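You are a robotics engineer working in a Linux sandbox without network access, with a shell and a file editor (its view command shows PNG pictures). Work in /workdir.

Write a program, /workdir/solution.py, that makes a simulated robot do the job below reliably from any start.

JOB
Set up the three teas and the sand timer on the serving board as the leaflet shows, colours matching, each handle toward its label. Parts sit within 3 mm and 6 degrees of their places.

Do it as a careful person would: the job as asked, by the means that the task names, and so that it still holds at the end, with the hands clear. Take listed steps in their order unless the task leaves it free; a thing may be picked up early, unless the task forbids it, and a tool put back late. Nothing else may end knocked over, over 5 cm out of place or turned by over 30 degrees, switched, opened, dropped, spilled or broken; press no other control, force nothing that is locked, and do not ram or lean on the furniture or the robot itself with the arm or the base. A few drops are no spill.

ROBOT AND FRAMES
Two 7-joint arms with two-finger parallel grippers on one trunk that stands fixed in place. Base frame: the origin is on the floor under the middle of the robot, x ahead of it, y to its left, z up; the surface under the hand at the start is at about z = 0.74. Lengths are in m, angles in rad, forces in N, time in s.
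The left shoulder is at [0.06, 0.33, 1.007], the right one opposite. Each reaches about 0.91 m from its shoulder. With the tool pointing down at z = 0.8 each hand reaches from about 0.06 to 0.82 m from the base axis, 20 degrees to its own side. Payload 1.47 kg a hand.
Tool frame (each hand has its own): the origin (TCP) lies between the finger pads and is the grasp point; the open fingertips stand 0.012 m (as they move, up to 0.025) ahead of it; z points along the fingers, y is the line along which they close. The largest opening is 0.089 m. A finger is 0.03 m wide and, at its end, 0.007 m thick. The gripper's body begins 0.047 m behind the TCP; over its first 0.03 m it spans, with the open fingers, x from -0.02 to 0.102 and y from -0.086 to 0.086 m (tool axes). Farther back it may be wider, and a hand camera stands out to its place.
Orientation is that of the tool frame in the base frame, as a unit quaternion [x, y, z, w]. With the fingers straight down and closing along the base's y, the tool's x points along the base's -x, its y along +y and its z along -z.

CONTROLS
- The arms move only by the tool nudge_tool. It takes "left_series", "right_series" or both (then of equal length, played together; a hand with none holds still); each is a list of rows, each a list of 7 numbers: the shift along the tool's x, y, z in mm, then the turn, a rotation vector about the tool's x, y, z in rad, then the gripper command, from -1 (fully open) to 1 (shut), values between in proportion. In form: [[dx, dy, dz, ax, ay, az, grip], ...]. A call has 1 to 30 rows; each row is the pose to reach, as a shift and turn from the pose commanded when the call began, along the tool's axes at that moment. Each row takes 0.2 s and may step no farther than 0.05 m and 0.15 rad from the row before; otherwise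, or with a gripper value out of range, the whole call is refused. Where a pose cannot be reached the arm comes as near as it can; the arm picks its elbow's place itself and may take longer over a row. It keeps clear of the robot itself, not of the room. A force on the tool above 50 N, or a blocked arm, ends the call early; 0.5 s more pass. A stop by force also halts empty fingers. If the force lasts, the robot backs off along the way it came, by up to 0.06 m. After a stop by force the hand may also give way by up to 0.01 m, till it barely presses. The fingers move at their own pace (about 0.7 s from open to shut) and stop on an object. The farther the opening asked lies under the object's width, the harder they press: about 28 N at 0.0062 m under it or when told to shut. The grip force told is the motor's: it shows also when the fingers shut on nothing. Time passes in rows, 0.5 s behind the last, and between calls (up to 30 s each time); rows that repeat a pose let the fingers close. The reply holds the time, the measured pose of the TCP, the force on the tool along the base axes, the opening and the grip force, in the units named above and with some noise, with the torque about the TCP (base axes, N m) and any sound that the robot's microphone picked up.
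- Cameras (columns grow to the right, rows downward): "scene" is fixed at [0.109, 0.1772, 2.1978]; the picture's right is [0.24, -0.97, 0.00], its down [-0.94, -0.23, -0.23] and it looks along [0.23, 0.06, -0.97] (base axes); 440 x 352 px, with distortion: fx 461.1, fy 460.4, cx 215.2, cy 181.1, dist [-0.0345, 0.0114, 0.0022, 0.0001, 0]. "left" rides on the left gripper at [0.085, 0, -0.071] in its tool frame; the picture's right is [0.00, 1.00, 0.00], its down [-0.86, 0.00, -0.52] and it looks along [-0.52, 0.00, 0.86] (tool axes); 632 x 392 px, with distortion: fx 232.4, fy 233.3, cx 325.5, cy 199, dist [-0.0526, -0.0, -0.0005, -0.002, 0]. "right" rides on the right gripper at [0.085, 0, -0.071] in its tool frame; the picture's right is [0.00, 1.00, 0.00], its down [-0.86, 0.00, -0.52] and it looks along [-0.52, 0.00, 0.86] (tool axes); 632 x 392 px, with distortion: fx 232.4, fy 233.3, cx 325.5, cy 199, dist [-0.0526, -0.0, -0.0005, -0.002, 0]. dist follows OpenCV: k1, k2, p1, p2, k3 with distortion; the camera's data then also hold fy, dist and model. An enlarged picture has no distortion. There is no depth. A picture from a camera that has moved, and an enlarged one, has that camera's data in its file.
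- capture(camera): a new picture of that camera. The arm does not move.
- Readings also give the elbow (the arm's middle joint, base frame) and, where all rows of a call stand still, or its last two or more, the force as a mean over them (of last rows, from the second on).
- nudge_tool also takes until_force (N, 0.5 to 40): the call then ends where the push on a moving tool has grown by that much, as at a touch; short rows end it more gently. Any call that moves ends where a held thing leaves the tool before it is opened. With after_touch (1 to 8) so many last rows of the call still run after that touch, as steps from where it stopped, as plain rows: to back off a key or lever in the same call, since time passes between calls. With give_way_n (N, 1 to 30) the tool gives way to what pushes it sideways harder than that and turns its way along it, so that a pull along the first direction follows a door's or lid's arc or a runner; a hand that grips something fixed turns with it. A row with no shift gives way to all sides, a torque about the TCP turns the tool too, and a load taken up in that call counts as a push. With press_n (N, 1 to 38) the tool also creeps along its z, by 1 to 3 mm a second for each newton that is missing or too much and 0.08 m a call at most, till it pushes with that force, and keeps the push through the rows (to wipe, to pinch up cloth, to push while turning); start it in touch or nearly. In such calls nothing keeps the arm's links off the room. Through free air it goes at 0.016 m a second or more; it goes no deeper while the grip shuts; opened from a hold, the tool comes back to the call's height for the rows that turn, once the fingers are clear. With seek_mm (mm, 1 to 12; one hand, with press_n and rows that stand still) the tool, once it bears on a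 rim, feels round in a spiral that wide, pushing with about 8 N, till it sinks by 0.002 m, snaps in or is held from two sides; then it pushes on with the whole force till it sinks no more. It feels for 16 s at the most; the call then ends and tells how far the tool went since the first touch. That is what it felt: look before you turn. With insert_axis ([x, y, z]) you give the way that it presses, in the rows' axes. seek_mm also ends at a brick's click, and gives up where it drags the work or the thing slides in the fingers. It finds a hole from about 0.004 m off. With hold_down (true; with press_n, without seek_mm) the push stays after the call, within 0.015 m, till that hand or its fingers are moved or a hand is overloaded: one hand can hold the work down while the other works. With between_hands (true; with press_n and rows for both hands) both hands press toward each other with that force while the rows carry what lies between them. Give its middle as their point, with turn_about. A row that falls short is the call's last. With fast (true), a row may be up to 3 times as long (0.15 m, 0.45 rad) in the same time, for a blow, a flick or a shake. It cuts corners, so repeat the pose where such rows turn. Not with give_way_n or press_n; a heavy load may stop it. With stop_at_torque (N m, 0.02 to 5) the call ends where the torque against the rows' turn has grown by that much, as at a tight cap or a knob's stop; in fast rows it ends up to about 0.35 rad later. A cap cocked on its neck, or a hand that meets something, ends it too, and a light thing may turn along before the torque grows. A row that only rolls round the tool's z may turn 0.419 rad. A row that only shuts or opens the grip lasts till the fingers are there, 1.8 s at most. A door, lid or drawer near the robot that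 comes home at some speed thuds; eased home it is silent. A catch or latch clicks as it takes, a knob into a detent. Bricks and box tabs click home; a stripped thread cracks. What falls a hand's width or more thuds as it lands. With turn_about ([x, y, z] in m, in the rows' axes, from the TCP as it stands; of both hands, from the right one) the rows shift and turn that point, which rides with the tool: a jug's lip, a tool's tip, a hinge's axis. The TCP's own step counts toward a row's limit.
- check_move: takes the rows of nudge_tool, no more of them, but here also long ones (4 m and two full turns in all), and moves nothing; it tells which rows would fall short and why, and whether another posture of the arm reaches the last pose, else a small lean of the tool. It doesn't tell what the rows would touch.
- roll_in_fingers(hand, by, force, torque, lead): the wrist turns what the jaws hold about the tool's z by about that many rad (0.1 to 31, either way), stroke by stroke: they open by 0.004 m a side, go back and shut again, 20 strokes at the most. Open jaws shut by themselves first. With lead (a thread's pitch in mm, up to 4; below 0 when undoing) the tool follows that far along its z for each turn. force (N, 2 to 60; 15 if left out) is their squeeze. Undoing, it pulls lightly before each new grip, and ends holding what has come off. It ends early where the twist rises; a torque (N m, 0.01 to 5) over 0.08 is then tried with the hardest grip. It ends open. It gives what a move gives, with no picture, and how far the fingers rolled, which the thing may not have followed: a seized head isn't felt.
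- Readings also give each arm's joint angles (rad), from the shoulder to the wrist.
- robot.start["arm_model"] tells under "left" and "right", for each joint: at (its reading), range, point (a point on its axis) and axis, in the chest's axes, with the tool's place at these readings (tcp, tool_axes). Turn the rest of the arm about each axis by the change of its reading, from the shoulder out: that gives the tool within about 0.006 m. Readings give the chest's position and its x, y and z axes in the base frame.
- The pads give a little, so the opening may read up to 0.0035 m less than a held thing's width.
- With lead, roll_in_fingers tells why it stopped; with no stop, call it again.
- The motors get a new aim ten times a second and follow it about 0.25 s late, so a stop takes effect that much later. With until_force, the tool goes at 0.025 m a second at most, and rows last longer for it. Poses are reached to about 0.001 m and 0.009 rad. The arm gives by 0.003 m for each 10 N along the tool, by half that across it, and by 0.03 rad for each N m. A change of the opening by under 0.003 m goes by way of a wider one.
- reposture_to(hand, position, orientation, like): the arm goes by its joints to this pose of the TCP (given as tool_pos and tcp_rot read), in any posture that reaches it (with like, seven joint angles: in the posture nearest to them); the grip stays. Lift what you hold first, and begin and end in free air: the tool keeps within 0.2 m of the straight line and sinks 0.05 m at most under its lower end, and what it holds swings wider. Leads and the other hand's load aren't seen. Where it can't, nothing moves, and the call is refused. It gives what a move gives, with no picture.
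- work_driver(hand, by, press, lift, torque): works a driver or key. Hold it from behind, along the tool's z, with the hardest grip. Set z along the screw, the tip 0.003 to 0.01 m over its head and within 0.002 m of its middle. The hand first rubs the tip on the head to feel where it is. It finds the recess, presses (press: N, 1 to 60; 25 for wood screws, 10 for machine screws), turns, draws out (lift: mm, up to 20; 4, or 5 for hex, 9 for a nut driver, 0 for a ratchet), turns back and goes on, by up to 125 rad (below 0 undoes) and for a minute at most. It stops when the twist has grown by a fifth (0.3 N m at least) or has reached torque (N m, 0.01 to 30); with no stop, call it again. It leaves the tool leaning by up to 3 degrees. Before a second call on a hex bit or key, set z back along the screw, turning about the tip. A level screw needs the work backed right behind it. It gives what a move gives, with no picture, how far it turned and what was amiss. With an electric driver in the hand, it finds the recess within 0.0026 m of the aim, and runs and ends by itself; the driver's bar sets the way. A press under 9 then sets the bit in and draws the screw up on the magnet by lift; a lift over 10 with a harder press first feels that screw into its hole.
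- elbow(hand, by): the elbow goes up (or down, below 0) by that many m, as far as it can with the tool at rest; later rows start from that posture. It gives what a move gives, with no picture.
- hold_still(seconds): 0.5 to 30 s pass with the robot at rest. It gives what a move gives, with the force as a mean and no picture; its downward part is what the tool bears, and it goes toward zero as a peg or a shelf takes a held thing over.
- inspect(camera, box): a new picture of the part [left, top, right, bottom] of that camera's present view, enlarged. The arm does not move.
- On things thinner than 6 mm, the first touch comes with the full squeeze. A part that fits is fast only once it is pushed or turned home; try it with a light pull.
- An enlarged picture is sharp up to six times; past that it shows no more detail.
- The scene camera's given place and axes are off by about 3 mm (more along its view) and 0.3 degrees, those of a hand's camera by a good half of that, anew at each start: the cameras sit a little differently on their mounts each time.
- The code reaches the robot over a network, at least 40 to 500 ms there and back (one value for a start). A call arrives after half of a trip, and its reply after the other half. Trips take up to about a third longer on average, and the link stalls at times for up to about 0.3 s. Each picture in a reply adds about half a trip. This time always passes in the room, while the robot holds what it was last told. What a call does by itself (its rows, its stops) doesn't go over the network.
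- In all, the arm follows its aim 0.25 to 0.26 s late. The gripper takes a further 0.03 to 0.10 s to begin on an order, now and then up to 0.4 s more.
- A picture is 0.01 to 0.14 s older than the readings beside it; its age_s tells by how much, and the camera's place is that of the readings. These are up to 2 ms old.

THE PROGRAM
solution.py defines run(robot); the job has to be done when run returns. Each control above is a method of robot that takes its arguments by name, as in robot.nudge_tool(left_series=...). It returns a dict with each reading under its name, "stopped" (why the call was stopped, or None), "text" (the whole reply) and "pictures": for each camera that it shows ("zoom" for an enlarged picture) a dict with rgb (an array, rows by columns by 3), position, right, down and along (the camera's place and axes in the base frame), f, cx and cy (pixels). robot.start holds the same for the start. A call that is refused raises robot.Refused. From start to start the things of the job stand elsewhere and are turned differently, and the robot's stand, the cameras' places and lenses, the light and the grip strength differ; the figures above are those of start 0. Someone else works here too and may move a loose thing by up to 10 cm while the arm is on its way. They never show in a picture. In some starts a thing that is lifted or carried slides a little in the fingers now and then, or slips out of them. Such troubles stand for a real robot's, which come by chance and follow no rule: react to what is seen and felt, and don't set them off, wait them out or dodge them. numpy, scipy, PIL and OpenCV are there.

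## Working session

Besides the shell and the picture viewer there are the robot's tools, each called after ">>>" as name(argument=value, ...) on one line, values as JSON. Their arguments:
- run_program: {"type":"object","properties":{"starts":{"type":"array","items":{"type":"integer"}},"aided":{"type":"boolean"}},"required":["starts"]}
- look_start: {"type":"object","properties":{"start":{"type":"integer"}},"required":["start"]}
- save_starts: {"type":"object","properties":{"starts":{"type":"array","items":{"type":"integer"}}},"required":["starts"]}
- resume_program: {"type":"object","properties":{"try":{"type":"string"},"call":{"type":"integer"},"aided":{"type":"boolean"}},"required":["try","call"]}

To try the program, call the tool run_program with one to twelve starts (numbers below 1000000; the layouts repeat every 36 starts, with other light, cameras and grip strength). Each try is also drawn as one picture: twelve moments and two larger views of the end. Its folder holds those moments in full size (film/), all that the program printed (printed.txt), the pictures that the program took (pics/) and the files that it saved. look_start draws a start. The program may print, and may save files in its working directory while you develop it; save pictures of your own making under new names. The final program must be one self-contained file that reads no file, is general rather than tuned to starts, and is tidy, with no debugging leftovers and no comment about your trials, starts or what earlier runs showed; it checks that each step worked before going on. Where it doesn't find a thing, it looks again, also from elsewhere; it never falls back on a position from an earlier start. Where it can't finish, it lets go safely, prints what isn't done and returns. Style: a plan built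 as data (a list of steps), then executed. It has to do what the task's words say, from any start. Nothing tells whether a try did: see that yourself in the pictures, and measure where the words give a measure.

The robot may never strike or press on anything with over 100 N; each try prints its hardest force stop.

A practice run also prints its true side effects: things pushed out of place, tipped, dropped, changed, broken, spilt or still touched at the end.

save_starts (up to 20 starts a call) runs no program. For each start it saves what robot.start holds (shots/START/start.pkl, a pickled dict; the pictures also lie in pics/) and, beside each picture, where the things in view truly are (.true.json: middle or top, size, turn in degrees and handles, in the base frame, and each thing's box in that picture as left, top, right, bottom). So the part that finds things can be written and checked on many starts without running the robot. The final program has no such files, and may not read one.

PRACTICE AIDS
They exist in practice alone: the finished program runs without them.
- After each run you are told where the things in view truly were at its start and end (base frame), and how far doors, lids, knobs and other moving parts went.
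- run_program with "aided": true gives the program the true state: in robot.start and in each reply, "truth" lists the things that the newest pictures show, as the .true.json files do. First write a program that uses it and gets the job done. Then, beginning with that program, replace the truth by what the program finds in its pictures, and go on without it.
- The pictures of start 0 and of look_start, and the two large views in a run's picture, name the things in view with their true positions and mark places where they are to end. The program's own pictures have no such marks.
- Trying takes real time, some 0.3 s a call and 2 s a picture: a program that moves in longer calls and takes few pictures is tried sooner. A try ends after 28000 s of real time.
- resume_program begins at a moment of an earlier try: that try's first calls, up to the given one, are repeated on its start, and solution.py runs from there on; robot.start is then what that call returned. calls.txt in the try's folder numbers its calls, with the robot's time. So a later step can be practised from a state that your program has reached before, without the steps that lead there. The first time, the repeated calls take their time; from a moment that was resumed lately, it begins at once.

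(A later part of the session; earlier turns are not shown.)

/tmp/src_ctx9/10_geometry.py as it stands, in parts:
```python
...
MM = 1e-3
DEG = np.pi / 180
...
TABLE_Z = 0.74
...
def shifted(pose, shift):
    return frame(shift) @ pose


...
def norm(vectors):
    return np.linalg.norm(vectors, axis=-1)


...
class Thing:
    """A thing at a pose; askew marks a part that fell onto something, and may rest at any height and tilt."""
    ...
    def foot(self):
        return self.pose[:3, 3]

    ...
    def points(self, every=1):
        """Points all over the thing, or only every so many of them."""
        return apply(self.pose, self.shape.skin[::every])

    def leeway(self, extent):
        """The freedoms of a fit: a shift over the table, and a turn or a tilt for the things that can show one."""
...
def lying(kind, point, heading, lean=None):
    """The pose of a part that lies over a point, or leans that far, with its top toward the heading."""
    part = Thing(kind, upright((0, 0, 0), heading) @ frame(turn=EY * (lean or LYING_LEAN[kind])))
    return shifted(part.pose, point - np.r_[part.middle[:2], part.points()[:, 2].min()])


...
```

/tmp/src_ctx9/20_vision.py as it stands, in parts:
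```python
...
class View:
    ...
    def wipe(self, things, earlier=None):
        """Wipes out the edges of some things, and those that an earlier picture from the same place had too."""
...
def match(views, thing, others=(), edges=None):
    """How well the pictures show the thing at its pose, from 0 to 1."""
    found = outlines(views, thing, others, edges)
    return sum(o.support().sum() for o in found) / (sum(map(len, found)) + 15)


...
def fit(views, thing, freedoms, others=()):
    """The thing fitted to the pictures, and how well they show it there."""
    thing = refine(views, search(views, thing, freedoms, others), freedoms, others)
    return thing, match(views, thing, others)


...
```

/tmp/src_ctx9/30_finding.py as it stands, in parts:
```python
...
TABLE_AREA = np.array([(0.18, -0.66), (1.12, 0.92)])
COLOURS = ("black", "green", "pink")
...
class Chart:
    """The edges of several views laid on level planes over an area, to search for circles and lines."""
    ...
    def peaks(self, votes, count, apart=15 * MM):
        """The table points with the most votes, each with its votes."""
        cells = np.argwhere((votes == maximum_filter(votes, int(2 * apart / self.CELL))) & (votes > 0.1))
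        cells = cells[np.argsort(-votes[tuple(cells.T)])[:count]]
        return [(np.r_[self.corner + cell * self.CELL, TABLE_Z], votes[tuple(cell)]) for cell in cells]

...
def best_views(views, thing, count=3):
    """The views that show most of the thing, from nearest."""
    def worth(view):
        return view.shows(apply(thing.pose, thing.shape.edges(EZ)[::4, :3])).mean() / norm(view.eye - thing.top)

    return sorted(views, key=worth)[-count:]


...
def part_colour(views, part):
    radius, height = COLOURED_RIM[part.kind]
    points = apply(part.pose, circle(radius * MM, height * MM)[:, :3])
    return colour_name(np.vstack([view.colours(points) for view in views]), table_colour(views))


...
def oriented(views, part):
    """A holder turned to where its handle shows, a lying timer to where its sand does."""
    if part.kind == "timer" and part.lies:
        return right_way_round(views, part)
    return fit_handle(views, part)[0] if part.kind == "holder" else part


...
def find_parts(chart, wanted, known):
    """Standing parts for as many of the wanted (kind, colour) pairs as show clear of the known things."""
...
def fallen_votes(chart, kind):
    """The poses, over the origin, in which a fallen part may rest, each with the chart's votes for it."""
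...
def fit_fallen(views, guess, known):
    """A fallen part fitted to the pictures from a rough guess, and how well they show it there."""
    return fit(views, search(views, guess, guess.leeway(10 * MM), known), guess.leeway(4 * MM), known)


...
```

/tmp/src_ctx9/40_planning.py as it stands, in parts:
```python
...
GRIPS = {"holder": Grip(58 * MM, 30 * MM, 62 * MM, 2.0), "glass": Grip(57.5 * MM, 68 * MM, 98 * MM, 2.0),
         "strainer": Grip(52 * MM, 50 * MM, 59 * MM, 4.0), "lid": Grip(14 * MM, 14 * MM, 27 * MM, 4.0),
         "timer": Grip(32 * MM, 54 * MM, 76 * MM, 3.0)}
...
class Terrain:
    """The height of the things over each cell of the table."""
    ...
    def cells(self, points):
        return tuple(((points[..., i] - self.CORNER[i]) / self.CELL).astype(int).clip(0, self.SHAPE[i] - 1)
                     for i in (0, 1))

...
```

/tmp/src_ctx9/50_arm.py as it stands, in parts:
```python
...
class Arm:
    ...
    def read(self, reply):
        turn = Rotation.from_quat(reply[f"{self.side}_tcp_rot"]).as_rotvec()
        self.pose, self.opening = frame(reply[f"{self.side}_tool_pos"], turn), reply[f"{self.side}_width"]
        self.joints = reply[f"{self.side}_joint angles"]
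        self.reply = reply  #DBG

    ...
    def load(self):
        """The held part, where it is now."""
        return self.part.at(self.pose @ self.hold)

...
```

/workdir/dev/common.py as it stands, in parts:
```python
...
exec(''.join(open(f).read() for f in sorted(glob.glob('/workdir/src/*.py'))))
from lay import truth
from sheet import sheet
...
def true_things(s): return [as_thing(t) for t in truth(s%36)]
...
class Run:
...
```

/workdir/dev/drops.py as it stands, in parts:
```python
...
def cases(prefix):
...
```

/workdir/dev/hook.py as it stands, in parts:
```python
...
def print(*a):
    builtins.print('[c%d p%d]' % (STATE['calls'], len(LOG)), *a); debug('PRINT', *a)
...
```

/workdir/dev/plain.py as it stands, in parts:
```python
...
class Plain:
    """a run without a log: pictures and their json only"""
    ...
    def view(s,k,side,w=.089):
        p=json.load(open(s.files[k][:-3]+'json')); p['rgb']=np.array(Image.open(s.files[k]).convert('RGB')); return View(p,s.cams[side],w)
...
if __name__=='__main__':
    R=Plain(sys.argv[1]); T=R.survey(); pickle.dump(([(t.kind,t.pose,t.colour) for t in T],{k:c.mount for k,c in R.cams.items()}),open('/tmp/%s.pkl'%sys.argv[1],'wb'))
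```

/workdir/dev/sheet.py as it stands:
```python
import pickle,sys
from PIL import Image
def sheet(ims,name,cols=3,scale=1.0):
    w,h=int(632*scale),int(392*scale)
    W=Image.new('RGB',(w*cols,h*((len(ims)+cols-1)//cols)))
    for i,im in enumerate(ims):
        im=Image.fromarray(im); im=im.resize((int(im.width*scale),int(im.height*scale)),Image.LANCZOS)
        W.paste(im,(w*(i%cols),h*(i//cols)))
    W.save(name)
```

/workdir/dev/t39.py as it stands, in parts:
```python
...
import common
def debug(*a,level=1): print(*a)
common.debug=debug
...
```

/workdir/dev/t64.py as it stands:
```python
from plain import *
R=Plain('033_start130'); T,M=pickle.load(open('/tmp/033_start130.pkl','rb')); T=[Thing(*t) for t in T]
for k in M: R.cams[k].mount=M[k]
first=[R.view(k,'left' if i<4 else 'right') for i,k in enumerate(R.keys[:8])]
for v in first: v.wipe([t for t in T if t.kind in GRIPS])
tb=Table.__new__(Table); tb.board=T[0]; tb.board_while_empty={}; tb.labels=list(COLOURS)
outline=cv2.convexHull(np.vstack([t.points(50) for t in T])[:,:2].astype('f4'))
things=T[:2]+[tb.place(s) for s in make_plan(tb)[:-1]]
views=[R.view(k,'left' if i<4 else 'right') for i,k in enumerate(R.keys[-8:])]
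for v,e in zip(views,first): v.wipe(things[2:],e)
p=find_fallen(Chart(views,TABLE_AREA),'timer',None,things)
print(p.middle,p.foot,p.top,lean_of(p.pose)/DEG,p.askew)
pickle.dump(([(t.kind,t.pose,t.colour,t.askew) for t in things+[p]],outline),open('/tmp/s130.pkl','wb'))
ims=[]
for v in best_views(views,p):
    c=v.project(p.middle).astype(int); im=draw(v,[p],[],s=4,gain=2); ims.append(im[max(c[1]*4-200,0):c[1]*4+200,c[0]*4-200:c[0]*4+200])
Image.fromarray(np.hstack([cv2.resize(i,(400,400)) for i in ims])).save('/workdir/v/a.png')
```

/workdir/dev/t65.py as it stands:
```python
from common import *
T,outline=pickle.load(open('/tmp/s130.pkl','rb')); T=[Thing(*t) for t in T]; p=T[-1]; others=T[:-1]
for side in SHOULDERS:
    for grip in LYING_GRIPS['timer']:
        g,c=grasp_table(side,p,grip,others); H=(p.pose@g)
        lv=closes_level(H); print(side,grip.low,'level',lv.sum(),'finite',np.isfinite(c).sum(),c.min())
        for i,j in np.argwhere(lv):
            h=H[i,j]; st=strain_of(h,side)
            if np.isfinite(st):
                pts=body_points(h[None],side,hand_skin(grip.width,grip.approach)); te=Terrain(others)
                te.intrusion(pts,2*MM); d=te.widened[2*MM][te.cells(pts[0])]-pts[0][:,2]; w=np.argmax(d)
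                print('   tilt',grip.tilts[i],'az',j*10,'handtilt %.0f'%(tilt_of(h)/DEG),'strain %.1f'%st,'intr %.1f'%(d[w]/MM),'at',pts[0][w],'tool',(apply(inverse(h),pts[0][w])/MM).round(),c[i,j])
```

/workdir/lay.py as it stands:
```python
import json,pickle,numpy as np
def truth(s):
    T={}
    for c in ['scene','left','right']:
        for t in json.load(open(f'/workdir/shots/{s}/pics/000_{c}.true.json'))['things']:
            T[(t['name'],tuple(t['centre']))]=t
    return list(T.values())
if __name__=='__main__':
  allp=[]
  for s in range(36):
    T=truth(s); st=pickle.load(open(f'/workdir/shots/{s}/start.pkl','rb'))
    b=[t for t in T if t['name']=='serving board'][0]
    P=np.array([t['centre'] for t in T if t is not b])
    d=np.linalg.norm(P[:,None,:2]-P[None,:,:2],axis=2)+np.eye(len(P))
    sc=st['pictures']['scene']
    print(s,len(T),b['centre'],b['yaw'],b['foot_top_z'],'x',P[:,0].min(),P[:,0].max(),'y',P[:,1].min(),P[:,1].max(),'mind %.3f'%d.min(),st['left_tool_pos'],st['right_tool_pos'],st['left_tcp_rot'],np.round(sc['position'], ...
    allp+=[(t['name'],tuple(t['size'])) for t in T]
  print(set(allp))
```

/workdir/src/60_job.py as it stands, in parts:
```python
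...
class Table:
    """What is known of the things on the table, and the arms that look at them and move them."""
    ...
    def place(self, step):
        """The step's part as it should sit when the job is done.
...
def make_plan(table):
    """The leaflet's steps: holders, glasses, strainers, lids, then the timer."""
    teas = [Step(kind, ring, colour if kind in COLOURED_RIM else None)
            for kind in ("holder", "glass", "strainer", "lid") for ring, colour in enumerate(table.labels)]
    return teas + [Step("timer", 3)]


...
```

View /workdir/v/a.png

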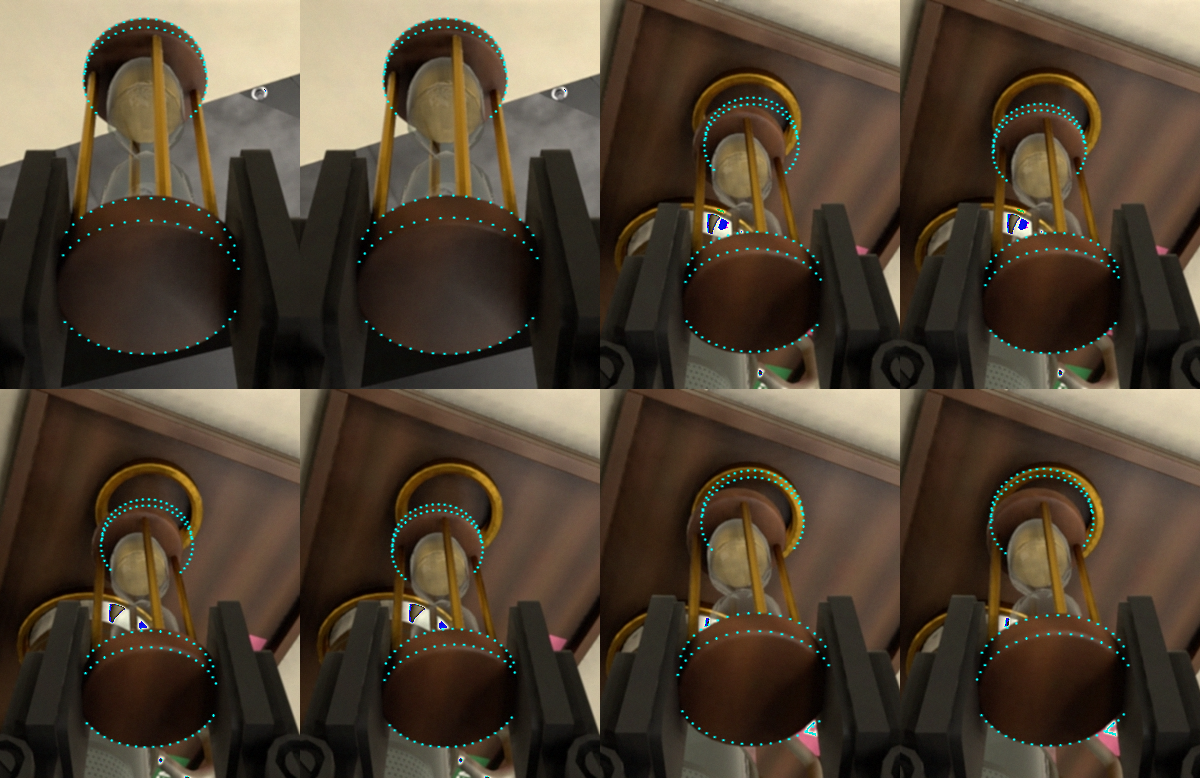

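```bash
cd /workdir/dev; python - <<'E'
s=open('common.py').read()
if 'def debug' not in s:
    s=s.replace("from lay import truth","def debug(*a,**k): pass\nfrom lay import truth"); open('common.py','w').write(s)
E
python t64.py; python t65.py | head -70
```

```text
Traceback (most recent call last):
  File "/workdir/dev/t64.py", line 12, in <module>
    print(p.middle,p.foot,p.top,lean_of(p.pose)/DEG,p.askew)
          ^^^^^^^^
AttributeError: 'NoneType' object has no attribute 'middle'
Traceback (most recent call last):
  File "/workdir/dev/t65.py", line 2, in <module>
    T,outline=pickle.load(open('/tmp/s130.pkl','rb')); T=[Thing(*t) for t in T]; p=T[-1]; others=T[:-1]
                          ~~~~^^^^^^^^^^^^^^^^^^^^^^
FileNotFoundError: [Errno 2] No such file or directory: '/tmp/s130.pkl'
```

```bash
cd /workdir/dev; python - <<'E'
s=open('t64.py').read()
s=s.replace("for v,e in zip(views,first)","import common; common.debug=lambda *a,**k:print(*a)\nprint([(str(t),t.foot) for t in T]); print('standing',[(str(t),t.foot) for t in find_parts(Chart(views,TABLE_AREA),[('timer',None)],things)])\nfor v,e in zip(views,first)")
s=s.replace("p=find_fallen","cv2.imwrite('/workdir/v/b.png',np.vstack([np.hstack([views[i].rgb[...,::-1],np.dstack([(views[i].strength*1500).clip(0,255)]*3).astype('u1')]) for i in (0,7)]))\np=find_fallen")
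open('t64.py','w').write(s)
E
python t64.py
```

```text
[('board', array([0.6274, 0.2802, 0.74  ])), ('leaflet', array([0.8214, 0.2514, 0.74  ])), ('pink lid', array([0.4701, 0.447 , 0.74  ])), ('glass', array([ 0.5947, -0.1164,  0.74  ])), ('pink strainer', array([ 0.4949, -0.1522,  0.74  ])), ('black lid', array([0.5105, 0.5318, 0.74  ])), ('green strainer', array([0.4069, 0.5691, 0.74  ])), ('green lid', array([0.6394, 0.0032, 0.74  ])), ('black strainer', array([0.4681, 0.121 , 0.74  ])), ('glass', array([ 0.7374, -0.0081,  0.74  ])), ('glass', array([0.7638, 0.691 , 0.74  ])), ('holder', array([0.481 , 0.7058, 0.74  ])), ('holder', array([0.6519, 0.5675, 0.74  ])), ('timer', array([0.4249, 0.2047, 0.74  ])), ('holder', array([ 0.7677, -0.167 ,  0.74  ]))]
standing []
      cand [0.6966 0.4409 0.78  ] lean 103 score 0.22 True
      cand [0.6913 0.4301 0.7515] lean 80 score 0.23 True
      cand [0.6932 0.4143 0.7638] lean 96 score 0.25 True
      cand [0.8138 0.4215 0.7638] lean 92 score 0.16 True
      cand [0.8153 0.4183 0.7558] lean 81 score 0.17 True
      cand [0.6958 0.4194 0.7872] lean 104 score 0.27 True
      cand [0.7206 0.3909 0.7363] lean 74 score 0.15 True
      cand [0.6939 0.3966 0.7448] lean 82 score 0.26 True
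      cand [0.8164 0.4196 0.7473] lean 86 score 0.17 True
      cand [0.8152 0.4196 0.7539] lean 86 score 0.17 True
      cand [0.566  0.2005 0.7696] lean 91 score 0.25 True
      cand [0.5663 0.2008 0.7697] lean 89 score 0.29 True
      cand [0.8156 0.4196 0.7526] lean 93 score 0.16 True
      cand [0.8156 0.4244 0.7519] lean 85 score 0.13 True
      cand [0.8134 0.4223 0.7659] lean 88 score 0.16 True
      cand [0.6926 0.4167 0.7623] lean 92 score 0.29 True
      cand [0.8153 0.4225 0.7544] lean 89 score 0.17 True
      cand [0.6956 0.4132 0.777 ] lean 108 score 0.28 True
      cand [0.6955 0.4244 0.7809] lean 98 score 0.30 True
      cand [0.6917 0.4173 0.7481] lean 72 score 0.22 TrueTraceback (most recent call last):
  File "/workdir/dev/t64.py", line 15, in <module>
    print(p.middle,p.foot,p.top,lean_of(p.pose)/DEG,p.askew)
          ^^^^^^^^
AttributeError: 'NoneType' object has no attribute 'middle'
```

View /workdir/v/b.png

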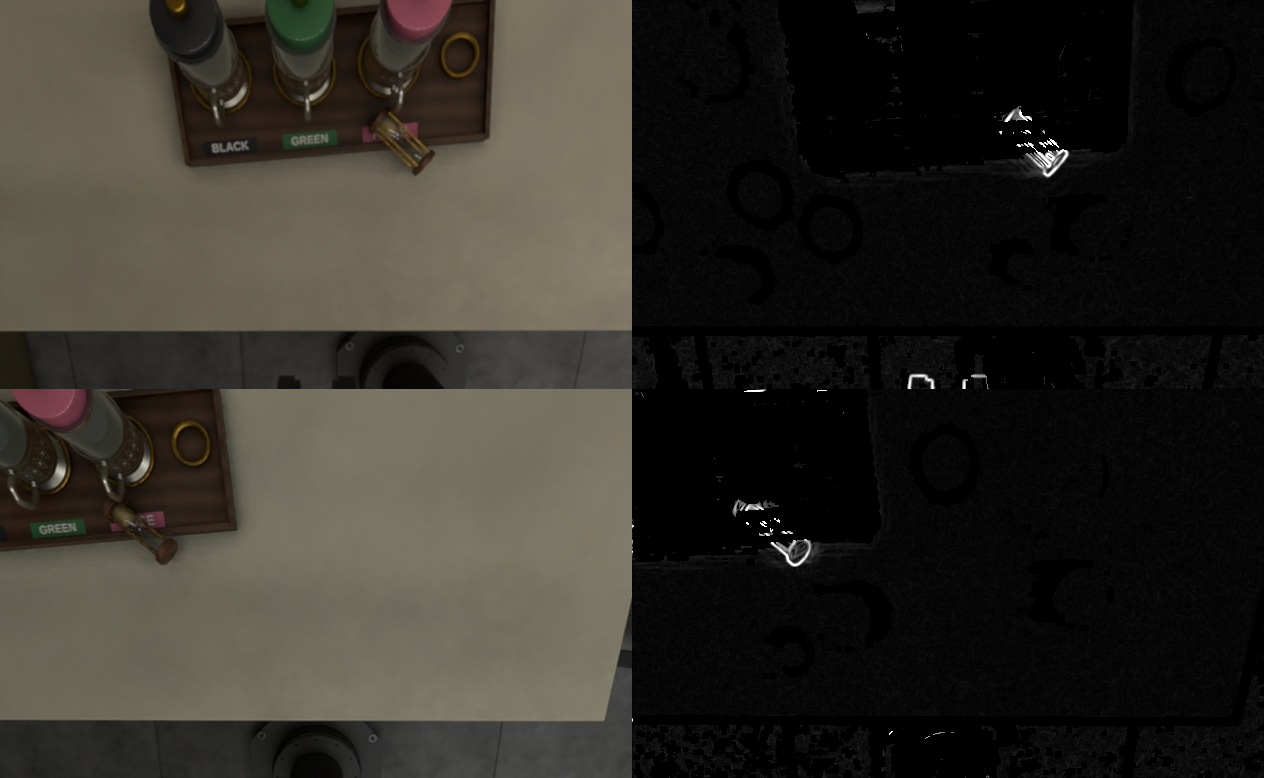

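```bash
cd /workdir/dev; cat > t66.py <<'E'
from plain import *
R=Plain('033_start130'); T,M=pickle.load(open('/tmp/033_start130.pkl','rb')); T=[Thing(*t) for t in T]
for k in M: R.cams[k].mount=M[k]
first=[R.view(k,'left' if i<4 else 'right') for i,k in enumerate(R.keys[:8])]
for v in first: v.wipe([t for t in T if t.kind in GRIPS])
tb=Table.__new__(Table); tb.board=T[0]; tb.board_while_empty={}; tb.labels=list(COLOURS)
outline=cv2.convexHull(np.vstack([t.points(50) for t in T])[:,:2].astype('f4'))
things=T[:2]+[tb.place(s) for s in make_plan(tb)[:-1]]
raw=[R.view(k,'left' if i<4 else 'right') for i,k in enumerate(R.keys[-8:])]
views=[copy.copy(v) for v in raw]
for v,e in zip(views,first): v.wipe(things[2:],e)
g=Thing('timer',lying('timer',np.array([.566,.201,.754]),-130*DEG),askew=True)
p,sc=fit_fallen(best_views(raw,g),g,things); p=oriented(best_views(raw,p),p); print(p.foot,p.top,'raw',sc,'wiped',match(best_views(views,p),p,things))
pickle.dump(([(t.kind,t.pose,t.colour,t.askew) for t in things+[p]],outline),open('/tmp/s130.pkl','wb'))
cv2.imwrite('/workdir/v/b.png',np.vstack([np.hstack([cv2.resize(x,(421,261),interpolation=cv2.INTER_AREA) for x in (first[i].rgb[...,::-1],views[i].rgb[...,::-1],np.dstack([(views[i].strength*1500).clip(0,255)]*3).astype('u1'))]) for i in (1,2,3)]))
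E
python t66.py; python t65.py | head -60
```

```text
[0.5906 0.2301 0.7693] [0.5419 0.1717 0.77  ] raw 0.5106571610236313 wiped 0.2865566146584601
left 0.054 level 48 finite 16 4.266657732782546
   tilt 35 az 0 handtilt -54 strain 0.1 intr 8.5 at [0.4775 0.0693 0.7365] tool [112. -16. -60.] inf
   tilt 40 az 0 handtilt -49 strain 0.1 intr -1.5 at [0.4748 0.066  0.7465] tool [112. -16. -60.] 5.591120726220639
   tilt 45 az 0 handtilt -44 strain 0.1 intr 1.5 at [0.5665 0.1496 0.7605] tool [ 16. -33.  22.] inf
   tilt 50 az 0 handtilt -39 strain 0.1 intr 0.9 at [0.5654 0.1483 0.7611] tool [ 16. -33.  22.] inf
   tilt 55 az 0 handtilt -34 strain 0.1 intr 0.3 at [0.5644 0.1471 0.7617] tool [ 16. -33.  22.] inf
   tilt 60 az 0 handtilt -29 strain 0.1 intr -4.3 at [0.568  0.1514 0.7663] tool [  8. -33.  22.] 14.189072666241822
   tilt 65 az 0 handtilt -24 strain 0.1 intr -1.1 at [0.5675 0.1508 0.7631] tool [  8. -33.  22.] 13.344012037096492
   tilt 70 az 0 handtilt -19 strain 0.1 intr -1.8 at [0.5671 0.1503 0.7638] tool [  8. -33.  22.] 13.652739639927386
   tilt 80 az 0 handtilt -9 strain 0.1 intr -3.0 at [0.5657 0.1611 0.765 ] tool [ -0. -25.  24.] 4.338839102871945
   tilt 90 az 0 handtilt 1 strain 0.1 intr -3.0 at [0.5757 0.1732 0.765 ] tool [-16. -25.  24.] 5.297846073146152
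   tilt 100 az 0 handtilt 11 strain 0.1 intr -3.0 at [0.5717 0.1684 0.765 ] tool [-16. -25.  24.] 8.65361576128841
   tilt 110 az 0 handtilt 21 strain 0.1 intr -2.5 at [0.5678 0.1637 0.7645] tool [-16. -25.  24.] 10.943445062170952
   tilt -35 az 180 handtilt 54 strain 0.0 intr -3.9 at [0.5691 0.1527 0.7659] tool [-16.  33.  22.] 4.959880081688842
   tilt -40 az 180 handtilt 49 strain 0.0 intr -4.0 at [0.5677 0.1511 0.766 ] tool [-16.  33.  22.] 5.52202497432882
   tilt -45 az 180 handtilt 44 strain 0.0 intr 1.5 at [0.5665 0.1496 0.7605] tool [-16.  33.  22.] inf
   tilt -50 az 180 handtilt 39 strain 0.0 intr 0.9 at [0.5654 0.1483 0.7611] tool [-16.  33.  22.] inf
   tilt -55 az 180 handtilt 34 strain 0.0 intr 0.3 at [0.5644 0.1471 0.7617] tool [-16.  33.  22.] inf
   tilt -60 az 180 handtilt 29 strain 0.0 intr -4.3 at [0.568  0.1514 0.7663] tool [-8. 33. 22.] 14.118949950153228
   tilt -65 az 180 handtilt 24 strain 0.0 intr -1.1 at [0.5675 0.1508 0.7631] tool [-8. 33. 22.] 13.273462756349081
   tilt -70 az 180 handtilt 19 strain 0.0 intr -1.8 at [0.5671 0.1503 0.7638] tool [-8. 33. 22.] 13.581702155870591
   tilt -80 az 180 handtilt 9 strain 0.0 intr -3.0 at [0.5657 0.1611 0.765 ] tool [ 0. 25. 24.] 4.266657732782546
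   tilt -90 az 180 handtilt -1 strain 0.0 intr -3.0 at [0.5757 0.1732 0.765 ] tool [16. 25. 24.] 5.224330659672276
   tilt -100 az 180 handtilt -11 strain 0.0 intr -3.0 at [0.5717 0.1684 0.765 ] tool [16. 25. 24.] 8.580753081629112
   tilt -110 az 180 handtilt -21 strain 0.0 intr 45.5 at [0.6201 0.2905 0.84  ] tool [112. -16. -93.] inf
left -0.021 level 28 finite 0 inf
   tilt 80 az 0 handtilt -9 strain 0.1 intr 114.3 at [0.6208 0.2148 0.7714] tool [ -8. -33.  22.] inf
   tilt 90 az 0 handtilt 1 strain 0.1 intr 116.3 at [0.6241 0.2188 0.7697] tool [-16. -33.  22.] inf
   tilt 100 az 0 handtilt 11 strain 0.1 intr 118.7 at [0.6221 0.2164 0.7672] tool [-16. -33.  22.] inf
   tilt 110 az 0 handtilt 21 strain 0.1 intr 119.3 at [0.6199 0.2137 0.7653] tool [-16. -33.  22.] inf
   tilt 120 az 0 handtilt 31 strain 0.1 intr 114.6 at [0.6201 0.214  0.7711] tool [-16. -33.  14.] inf
   tilt 130 az 0 handtilt 41 strain 0.1 intr 109.8 at [0.6218 0.2159 0.7759] tool [-16. -33.   6.] inf
   tilt 140 az 0 handtilt 51 strain 0.1 intr 112.5 at [0.6419 0.2213 0.7895] tool [-16. -45. -19.] inf
   tilt -80 az 180 handtilt 9 strain 0.0 intr 114.3 at [0.6208 0.2148 0.7714] tool [ 8. 33. 22.] inf
   tilt -90 az 180 handtilt -1 strain 0.0 intr 116.3 at [0.6241 0.2188 0.7697] tool [16. 33. 22.] inf
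   tilt -100 az 180 handtilt -11 strain 0.0 intr 118.7 at [0.6221 0.2164 0.7672] tool [16. 33. 22.] inf
   tilt -110 az 180 handtilt -21 strain 0.0 intr 119.3 at [0.6199 0.2137 0.7653] tool [16. 33. 22.] inf
   tilt -120 az 180 handtilt -31 strain 0.0 intr 114.6 at [0.6201 0.214  0.7711] tool [16. 33. 14.] inf
   tilt -130 az 180 handtilt -41 strain 0.0 intr 117.1 at [0.6421 0.3169 0.7849] tool [ 79. -16. -60.] inf
   tilt -140 az 180 handtilt -51 strain 0.0 intr 144.5 at [0.6544 0.3317 0.7416] tool [112. -16. -60.] inf
right 0.054 level 48 finite 4 4.224476098976991
   tilt -65 az 180 handtilt 24 strain 10.0 intr -1.1 at [0.5675 0.1508 0.7631] tool [-8. 33. 22.] 23.23066380097439
   tilt -70 az 180 handtilt 19 strain 0.0 intr -1.8 at [0.5671 0.1503 0.7638] tool [-8. 33. 22.] 13.539088327192886
   tilt -80 az 180 handtilt 9 strain 0.0 intr -3.0 at [0.5657 0.1611 0.765 ] tool [ 0. 25. 24.] 4.224476098976991
   tilt -90 az 180 handtilt -1 strain 0.3 intr -3.0 at [0.5757 0.1732 0.765 ] tool [16. 25. 24.] 15.672181693505772
right -0.021 level 28 finite 0 inf
```

View /workdir/v/b.png

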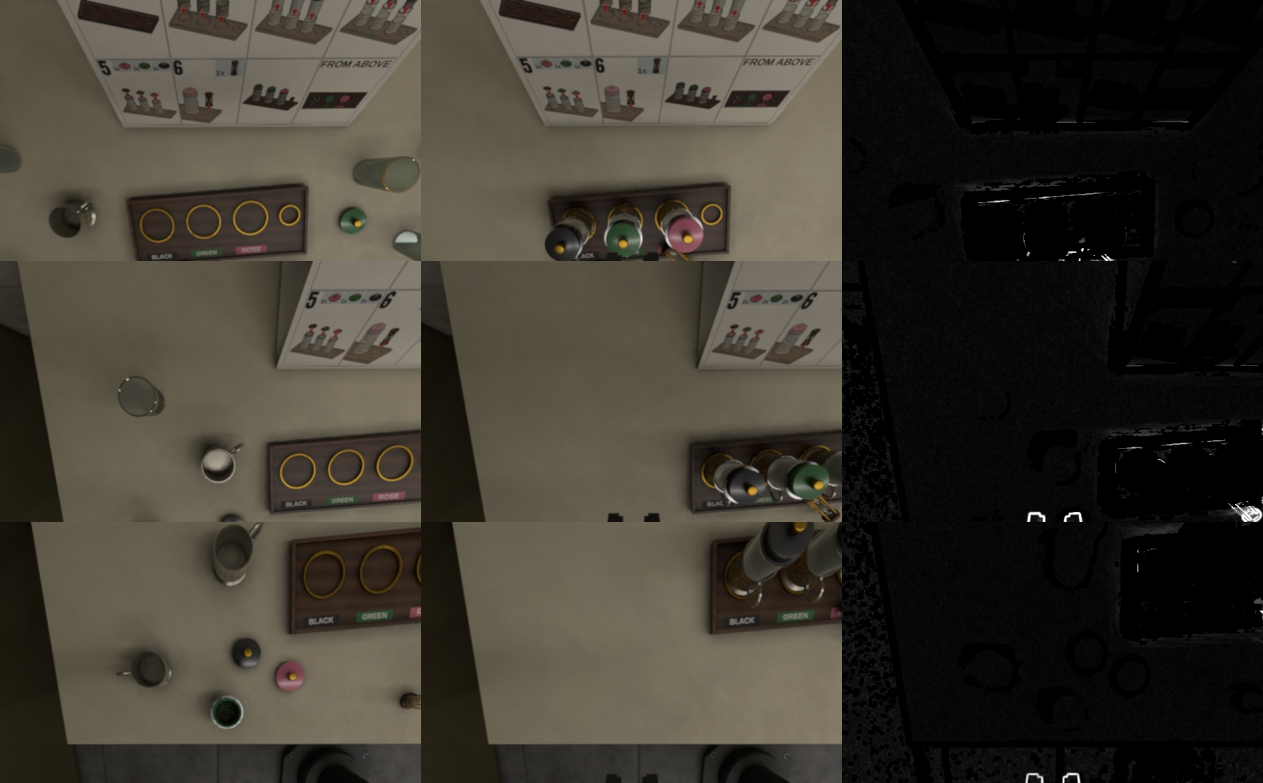

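```bash
cd /workdir
cd dev; cat t28.py; echo ----; cat t38.py; echo ----; cat t62.py
```

```text
from common import *
import common
from drops import cases
from multiprocessing import Pool
CAND=[]
common.debug=lambda *a,**k: CAND.append((a[1],float(a[2].split()[-1])))
def work(c):
    d,p,kind,col,ring,mode,t,b,rest=c
    q=next((int(l.split(' p')[1].split()[0]) for l in rest[:80] if 'seek fallen' in l),None)
    if not q or q>p+10: return None
    R=Run(d.split('/')[-1]); first=[R.view(i) for i in range(1,9)]; views=[R.view(i) for i in range(q-7,q+1)]; known=R.things(q); CAND.clear(); t0=time.time()
    for v in first: v.wipe([x for x in true_things(int(d.split('start')[1])) if x.kind in GRIPS])
    z={'glass':.028,'strainer':.081,'lid':.133}.get(kind); part=None
    if z: part=find_on_seat(views,Thing(kind,known[0].pose@frame((*RINGS[ring],z)),col),known)
    if not part:
        for v,e in zip(views,first): v.wipe([x for x in known if x.kind in GRIPS],e)
        part=find_fallen(Chart(views,TABLE_AREA),kind,col,known)
    cen=lambda f: apply(f.pose,[0,-.0153*(kind=='holder'),f.shape.height/2])
    true=max([s for m,s in CAND if norm(m-t['centre'])<.022],default=0); false=max([s for m,s in CAND if norm(m-t['centre'])>=.022],default=0)
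    pickle.dump((part and (part.kind,part.pose,part.colour,part.askew),[(x.kind,x.pose,x.colour) for x in known],ring),open('/tmp/fall_%s_%d.pkl'%(d.split('/')[-1],p),'wb'))
    return '%s p%d %s %s z%d tilt %d: %s true %.2f false %.2f %.0fs'%(d.split('/')[-1].replace('start',''),p,kind,mode,t['centre'][2]*1e3-740,t['tilt'],part and '%s lean %.0f %s'%(((cen(part)-t['centre'])/MM).round(1),lean_of(part.pose)/DEG,part.askew),true,false,time.time()-t0)
if __name__=='__main__':
    C=[c for pre in sys.argv[1].split(',') for c in cases(pre) if c[6] and (len(sys.argv)<3 or c[2] in sys.argv[2:])]
    print('\n'.join(sorted(filter(None,Pool(2).map(work,C,1)),key=lambda s:s.split()[2])))
----
from common import *
def debug(*a,level=1): print(*a)
import common; common.debug=debug
d='/workdir/runs/026_start109/pics/'
cams={'l':Camera(),'r':Camera()}
def V_(n,c,opening=.089):
    p=json.load(open(d+n+'.json')); p['rgb']=np.array(Image.open(d+n+'.png').convert('RGB')); return View(p,cams[c],opening)
first=[V_('%03d_zoom'%n,'l' if i<4 else 'r') for i,n in enumerate((12,18,22,25,35,40,44,48))]
later=[V_('%03d_zoom'%n,'l' if i<4 else 'r',.02 if i<4 else .07) for i,n in enumerate((281,287,290,293,300,307,310,313))]
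chart=Chart(first,TABLE_AREA); fur=[find_board(chart),find_leaflet(chart)]; things=fur+find_parts(chart,PARTS,fur)
for t in things: print(t,t.foot)
for v in first: v.wipe([t for t in things if t.kind in GRIPS])
class T: pass
tb=Table.__new__(Table); tb.board=fur[0]; tb.seated={}
gl=[t for t in things if t.kind=='glass']
now=[t for t in things if t.kind not in('holder','glass')]+[tb.place(Step('holder',i)) for i in range(3)]+[tb.place(Step('glass',0))]
print([ (t.foot) for t in gl])
now+= [g for g in gl if g.foot[1]<-.05 and g.foot[0]>.7]
print('on seat',(p:=find_on_seat(later,tb.place(Step('glass',1)),now)) and (p.foot,p.askew))
place=tb.place(Step('glass',1)); vs=best_views(later,place); part,sc=fit_fallen(vs,replace(place,askew=True),now); print(part.foot-place.foot,lean_of(part.pose)/DEG,sc,[match(vs,part,now,lambda _:circle(r*MM,z*MM)) for r,z in LANDMARKS['glass']])
for v,e in zip(later,first): v.wipe([t for t in now if t.kind in GRIPS],e)
p=find_fallen(Chart(later,TABLE_AREA),'glass',None,now); print(p and (p.middle,lean_of(p.pose)/DEG,p.askew))
pickle.dump((now,p),open('/tmp/t38.pkl','wb'))
if p:
    tr=plan_transfer(p,place,now+[p]); print(tr.cost,tr.side)
    outline=cv2.convexHull(np.vstack([t.points(50) for t in things])[:,:2].astype('f4'))
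    tr=plan_relay(p,place,now+[p],outline); print(tr.cost,tr.side,tilt_of(tr.grasp)/DEG,tr.goal.foot,tr.goal.lies)
for n in ('325_left','387_left'):
    v=V_(n,'l'); print(v.hand[:3,3],tilt_of(v.hand)/DEG,azimuth_of(v.hand)/DEG, place.foot)
----
from common import *
from multiprocessing import Pool
exec(open('/tmp/old_fit_load.txt').read())
A=pickle.load(open('/tmp/t59.pkl','rb')); rng=np.random.default_rng(1)
real=[(a,None) for a in A if norm(a['prior'])>2.3 and a['ttilt']<90 or a['tilt']>24 and a['kind'] in('timer','holder') and a['over'] or (a['d'],a['p'])==('028_start53',110)]
O=[a for a in A if a['over'] and norm(a['prior'])<1.2]
syn=[(a,(rng.uniform(-3,3),rng.uniform(0,8),rng.uniform(-3,3)*(i%2))) for k in GRIPS for i,a in enumerate(rng.permutation([a for a in O if a['kind']==k])[:24])]
def work(x):
    a,pert=x; R=Run(a['d']); p=a['p']; v=R.view(p); load=R.load(p)[0]; load=load.at(v.hand@inverse(log_hand(R.log[p-1]))@load.pose)
    S=min([t for t in R.things(p) if t.kind==FITS[load.kind].below],key=lambda t:norm((t.foot-load.foot)[:2])) if a['over'] else None
    if pert is None: start=load; cen=lambda x:apply(x.pose,[0,-.0153*(x.kind=='holder'),x.shape.height/2]); err=lambda n:(cen(n)-cen(load))/MM+a['prior']
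    else:
        c=v.hand[:3,1]; start=load.at(displaced(load.pose,np.r_[unit(np.cross(c,EZ))*pert[0]*MM+EZ*pert[1]*MM,c*pert[2]*DEG],v.hand[:3,3])); err=lambda n:(n.foot-load.foot)/MM-a['old'][3]
    return a,pert,[(err(n),lean_of(n.pose)/DEG,sc) for n,sc in (fit_load_old(v,start),fit_load(v,start,S))]
syn=[s for s in syn if s[0]['kind'] in('strainer','lid','timer')]
out=Pool(2).map(work,real+syn,1); np.set_printoptions(precision=1)
for a,pert,r in out:
    if pert is None: print(a['d'],a['p'],a['kind'],int(a['over']),'t%.0f'%a['tilt'],a['prior'],a['ttilt'],*['|%s %.1f %.2f'%x for x in r])
for k in GRIPS:
    B=[x for x in out if x[1] is not None and x[0]['kind']==k]
    print(k,*['| xy med %.1f >1.2: %d z>2: %d'%(np.median([norm(x[2][i][0][:2]) for x in B]),sum(norm(x[2][i][0][:2])>1.2 for x in B),sum(abs(x[2][i][0][2])>2 for x in B)) for i in(0,1)])
for a,pert,r in out:
    if pert is not None and (max(norm(x[0][:2]) for x in r)>.9): print(a['d'],a['p'],a['kind'],'t%.0f'%a['tilt'],np.array(pert),*['|%s %.1f %.2f'%x for x in r])
```

```bash
cd /workdir/dev; cat drops.py | head -30; ls ../runs/031_start116/pics/*.png | sed 's/.*\///' | sort -n | tail -32 | tr '\n' ' '; cat > fallen_cases.py <<'E'
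from plain import *
from drops import cases
def dev_cases():
    for pre in '021 024 025 027 028 030'.split():
        for c in cases(pre):
            d,p,kind,col,ring,mode,t,b,rest=c
            q=next((int(l.split(' p')[1].split()[0]) for l in rest[:80] if 'seek fallen' in l),None)
            if t and q and q<=p+10: yield ('dev',d.split('/')[-1],q,kind,col,ring,np.array(t['centre']),t['tilt'])
PLAIN=[('plain','033_start130',719,'timer',None,3,np.array([.566,.201,.77]),90)]
def load_case(c):
    how,d,q,kind,col,ring,centre,tilt=c
    if how=='dev':
        R=Run(d); first=[R.view(i) for i in range(1,9)]; views=[R.view(i) for i in range(q-7,q+1)]; known=R.things(q)
        start=[x for x in true_things(int(d.split('start')[1])) if x.kind in GRIPS]
    else:
        R=Plain(d); T,M=pickle.load(open('/tmp/%s.pkl'%d,'rb')); T=[Thing(*t) for t in T]; start=T[2:]
        for k in M: R.cams[k].mount=M[k]
        j=R.keys.index(q); first,views=[[R.view(k,'left' if i<4 else 'right') for i,k in enumerate(ks)] for ks in (R.keys[:8],R.keys[j-7:j+1])]
        tb=Table.__new__(Table); tb.board=T[0]; tb.board_while_empty={}; tb.labels=list(COLOURS); plan=make_plan(tb)
        if kind=='timer': known=T[:2]+[tb.place(s) for s in plan[:-1]]
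        else: known=[t for t in T if t.kind not in('holder','glass') or t.kind=='glass' and t.foot[1]<-.05 and t.foot[0]>.7]+[tb.place(s) for s in plan[:4]]
    for v in first: v.wipe(start)
    return first,views,known
if __name__=='__main__':
    for c in dev_cases(): print(c)
E
python fallen_cases.py | cut -c1-120; ls /tmp/*start1*.pkl
```

```text
import sys,glob,pickle,re,numpy as np
from judge import rot,RINGS
NAMES = {'holder': 'glass holder', 'glass': 'tea glass', 'timer': 'sand timer'}
def cases(prefix):
  for d in sorted(glob.glob(f'/workdir/runs/{prefix}*')):
    L=pickle.load(open(d+'/log.pkl','rb'))['log']; lines=open(d+'/debug.txt').read().split('\n'); mode='nat'
    for i,l in enumerate(lines):
        if 'INJECT' in l: mode=l.split('INJECT ')[1].split()[0]
        m=re.search(r' p(\d+) .*PRINT (?:(\w+) )?(holder|glass|strainer|lid|timer) on ring (\d): .*slipped',l)
        if m:
            p,col,kind,ring=int(m[1]),m[2],m[3],int(m[4])-1; name=NAMES.get(kind) or f'{col} strainer'+(' lid' if kind=='lid' else '')
            known=[T[:2,3] for k,T,c in L[p]['things'] if k==kind and c==col]; t=None
            for q in range(p,min(p+10,len(L))):
                T=L[q]['truth']; T=T['things'] if isinstance(T,dict) else T
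                b=[x for x in T if x['name']=='serving board'] or b
                c=[x for x in T if x['name']==name and all(np.linalg.norm(x['centre'][:2]-k)>.02 for k in known)]
                if c: t=c[0]; break
            yield d,p,kind,col,ring,mode,t,b[0],lines[i+1:]; mode='nat'
if __name__=='__main__':
  for d,p,kind,col,ring,mode,t,b,rest in cases(sys.argv[1]):
    nxt=next((re.sub(r'\s+',' ',l.split('] ',1)[1]) for l in rest if 'truth fallen' in l or 'PRINT' in l or ' cost ' in l),'')
    loc=(np.array(t['centre'][:2])-b['centre'][:2])@rot(b['yaw'])*1e3 if t else None
    print(d.split('start')[1],'p%d'%p,kind,ring,mode,t and 'loc %4.0f %4.0f (seat %4.0f %4.0f) z %3.0f tilt %3d'%(*loc,*(loc-RINGS[ring]*1e3),t['centre'][2]*1e3-740,t['tilt']),'|',nxt[-60:])
568_zoom.png 574_zoom.png 591_right.png 593_zoom.png 600_zoom.png 603_zoom.png 615_zoom.png 621_zoom.png 624_zoom.png 627_zoom.png 635_zoom.png 641_zoom.png 644_zoom.png 647_zoom.png 654_right.png 656_zoom.png 660_zoom.png 666_right.png 667_zoom.png 689_right.png 691_zoom.png 695_zoom.png 704_right.png 705_zoom.png 717_right.png 719_zoom.png 723_zoom.png 730_zoom.png 734_zoom.png 742_zoom.png 759_zoom.png 762_zoom.png ('dev', '021_start62', 36, 'holder', None, 1, array([0.579, 0.169, 0.79 ]), 0)
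('dev', '021_start62', 177, 'strainer', 'black', 0, array([0.593, 0.167, 0.84 ]), 69)
('dev', '021_start62', 260, 'lid', 'pink', 2, array([0.588, 0.043, 0.886]), 0)
('dev', '021_start62', 337, 'timer', None, 3, array([ 0.547, -0.018,  0.769]), 93)
('dev', '021_start63', 48, 'holder', None, 2, array([0.58 , 0.129, 0.793]), 16)
('dev', '021_start63', 69, 'glass', None, 0, array([ 0.49 , -0.085,  0.767]), 88)
('dev', '021_start63', 81, 'glass', None, 1, array([ 0.624, -0.053,  0.767]), 88)
('dev', '021_start63', 111, 'strainer', 'green', 1, array([0.578, 0.278, 0.85 ]), 0)
('dev', '021_start63', 194, 'lid', 'pink', 2, array([0.607, 0.231, 0.767]), 150)
('dev', '021_start63', 271, 'timer', None, 3, array([0.523, 0.142, 0.768]), 90)
('dev', '021_start64', 43, 'holder', None, 2, array([0.595, 0.149, 0.79 ]), 0)
('dev', '021_start64', 63, 'glass', None, 0, array([0.599, 0.315, 0.863]), 0)
('dev', '021_start64', 118, 'strainer', 'pink', 2, array([0.6  , 0.175, 0.85 ]), 0)
('dev', '021_start64', 201, 'timer', None, 3, array([0.398, 0.054, 0.756]), 90)
('dev', '021_start65', 59, 'holder', None, 2, array([0.551, 0.015, 0.791]), 3)
('dev', '021_start65', 114, 'strainer', 'pink', 2, array([0.559, 0.05 , 0.85 ]), 0)
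('dev', '021_start65', 197, 'lid', 'green', 1, array([0.551, 0.144, 0.886]), 0)
('dev', '021_start65', 274, 'timer', None, 3, array([ 0.506, -0.013,  0.768]), 90)
('dev', '021_start72', 29, 'holder', None, 0, array([0.554, 0.394, 0.79 ]), 0)
('dev', '021_start72', 98, 'strainer', 'pink', 2, array([0.572, 0.185, 0.85 ]), 0)
('dev', '021_start72', 175, 'lid', 'black', 0, array([0.573, 0.375, 0.886]), 0)
('dev', '021_start72', 264, 'timer', None, 3, array([0.612, 0.08 , 0.797]), 0)
('dev', '021_start73', 29, 'holder', None, 0, array([0.613, 0.308, 0.79 ]), 2)
('dev', '021_start73', 63, 'glass', None, 0, array([0.628, 0.276, 0.817]), 0)
('dev', '021_start73', 221, 'strainer', 'green', 1, array([0.773, 0.297, 0.765]), 79)
('dev', '021_start73', 240, 'lid', 'pink', 2, array([0.629, 0.088, 0.891]), 15)
('dev', '021_start78', 43, 'holder', None, 2, array([0.685, 0.154, 0.79 ]), 3)
('dev', '021_start78', 69, 'glass', None, 1, array([ 0.787, -0.029,  0.766]), 88)
('dev', '021_start78', 88, 'strainer', 'black', 0, array([ 0.594, -0.046,  0.85 ]), 0)
('dev', '021_start78', 174, 'lid', 'pink', 2, array([0.665, 0.129, 0.891]), 11)
('dev', '021_start78', 251, 'timer', None, 3, array([0.795, 0.21 , 0.756]), 90)
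('dev', '021_start89', 54, 'holder', None, 2, array([0.671, 0.083, 0.79 ]), 0)
('dev', '021_start89', 77, 'glass', None, 0, array([0.701, 0.291, 0.817]), 0)
('dev', '021_start89', 148, 'strainer', 'green', 1, array([0.571, 0.323, 0.766]), 78)
('dev', '024_start42', 53, 'glass', None, 0, array([ 0.675, -0.377,  0.767]), 88)
('dev', '025_start40', 72, 'strainer', 'black', 0, array([ 0.392, -0.132,  0.766]), 78)
('dev', '025_start40', 106, 'lid', 'green', 1, array([0.622, 0.252, 0.891]), 11)
('dev', '025_start40', 131, 'timer', None, 3, array([0.458, 0.011, 0.756]), 90)
('dev', '025_start40', 144, 'timer', None, 3, array([0.425, 0.098, 0.756]), 90)
('dev', '025_start41', 85, 'strainer', 'pink', 2, array([0.609, 0.077, 0.85 ]), 0)
('dev', '025_start41', 139, 'timer', None, 3, array([0.472, 0.082, 0.756]), 90)
('dev', '025_start44', 94, 'strainer', 'green', 1, array([0.66 , 0.176, 0.85 ]), 0)
('dev', '025_start44', 131, 'lid', 'pink', 2, array([0.626, 0.014, 0.766]), 141)
('dev', '025_start44', 196, 'timer', None, 3, array([0.694, 0.025, 0.77 ]), 86)
('dev', '025_start45', 67, 'glass', None, 2, array([ 0.506, -0.025,  0.767]), 88)
('dev', '025_start45', 84, 'glass', None, 2, array([ 0.529, -0.088,  0.767]), 88)
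('dev', '025_start45', 101, 'glass', None, 2, array([ 0.41 , -0.161,  0.767]), 88)
('dev', '025_start45', 114, 'strainer', 'black', 0, array([0.593, 0.328, 0.85 ]), 0)
('dev', '025_start45', 149, 'lid', 'green', 1, array([0.565, 0.194, 0.766]), 141)
('dev', '025_start45', 274, 'timer', None, 3, array([0.368, 0.304, 0.756]), 90)
('dev', '025_start46', 55, 'glass', None, 0, array([ 0.406, -0.112,  0.767]), 88)
('dev', '025_start46', 108, 'strainer', 'pink', 2, array([0.565, 0.071, 0.778]), 78)
('dev', '025_start46', 143, 'lid', 'green', 1, array([0.591, 0.22 , 0.886]), 0)
('dev', '025_start48', 82, 'strainer', 'green', 1, array([0.606, 0.215, 0.85 ]), 0)
('dev', '025_start48', 151, 'timer', None, 3, array([ 0.42 , -0.006,  0.756]), 90)
('dev', '028_start42', 65, 'glass', None, 2, array([0.481, 0.367, 0.767]), 88)
('dev', '028_start42', 140, 'timer', None, 3, array([0.475, 0.382, 0.756]), 90)
('dev', '030_start42', 120, 'timer', None, 3, array([0.442, 0.21 , 0.756]), 90)
('dev', '030_start42', 132, 'timer', None, 3, array([0.44 , 0.21 , 0.756]), 90)
('dev', '030_start66', 64, 'glass', None, 2, array([0.446, 0.373, 0.766]), 88)
('dev', '030_start66', 113, 'lid', 'black', 0, array([0.309, 0.313, 0.754]), 141)
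('dev', '030_start69', 68, 'glass', None, 1, array([0.617, 0.209, 0.767]), 88)
('dev', '030_start69', 108, 'strainer', 'green', 1, array([0.98 , 0.487, 0.766]), 78)
('dev', '030_start69', 289, 'lid', 'black', 0, array([0.469, 1.211, 0.013]), 0)
('dev', '030_start71', 61, 'glass', None, 1, array([0.491, 0.144, 0.767]), 88)
('dev', '030_start71', 116, 'lid', 'black', 0, array([0.371, 0.417, 0.754]), 141)
/tmp/031_start116.pkl
/tmp/033_start130.pkl
```

```bash
cd /workdir/dev; export OMP_NUM_THREADS=1; python plain.py 026_start109; python - <<'E'
s=open('fallen_cases.py').read()
s=s.replace("np.array([.566,.201,.77]),90)]","np.array([.566,.201,.77]),90),('plain','031_start116',647,'timer',None,3,None,90),('plain','026_start109',313,'glass',None,1,None,88)]")
open('fallen_cases.py','w').write(s)
E
cat > t67.py <<'E'
from fallen_cases import *
from multiprocessing import Pool
def work(c):
    how,d,q,kind,col,ring,centre,tilt=c
    first,now,known=load_case(c); t0=time.time()
    for v in now: v.wipe([x for x in known if x.kind in GRIPS])
    new=[copy.copy(v) for v in now]
    for v,e in zip(new,first): v.wipe([],e)
    chart=Chart(new,TABLE_AREA); terrain,guesses=Terrain(known),[]
    for pose,votes in fallen_votes(chart,kind):
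        for point,count in chart.peaks(votes,3):
            guess=Thing(kind,shifted(pose,point),col); points=guess.points(20); guess.askew=terrain.heights[terrain.cells(points)].any()
            if guess.askew or points[:,2].min()<TABLE_Z+MM: guesses.append((count,guess))
    tried,out=[],[]
    for count,guess in sorted(guesses,key=lambda p:-p[0]):
        if len(tried)==30 or sum(norm(guess.middle-o.middle)<.04 for o in tried)>=10: continue
        tried.append(guess); vs=best_views(new,guess); ix=[new.index(v) for v in vs]; N=[now[i] for i in ix]; B=[first[i] for i in ix]
        part,w=fit_fallen(vs,guess,known); p2,n=fit(N,part,part.leeway(3*MM),known)
        out.append(dict(count=count,askew=part.askew,pose=part.pose,pose2=p2.pose,w=w,n0=match(N,part,known),b0=match(B,part,known),n=n,b=match(B,p2,known),w2=match(vs,p2,known),col=col is None or part_colour(vs,part)==col))
    return c,out
C=[c for c in list(dev_cases())+PLAIN if c[6] is None or c[6][2]<.8]
R=Pool(2).map(work,C,1); pickle.dump(R,open('/tmp/t67.pkl','wb'))
E
time python t67.py
```

```text
Still running in the background as job /tmp/bash_jobs.1000/4ed5a2e08069 (pid 23913).
```

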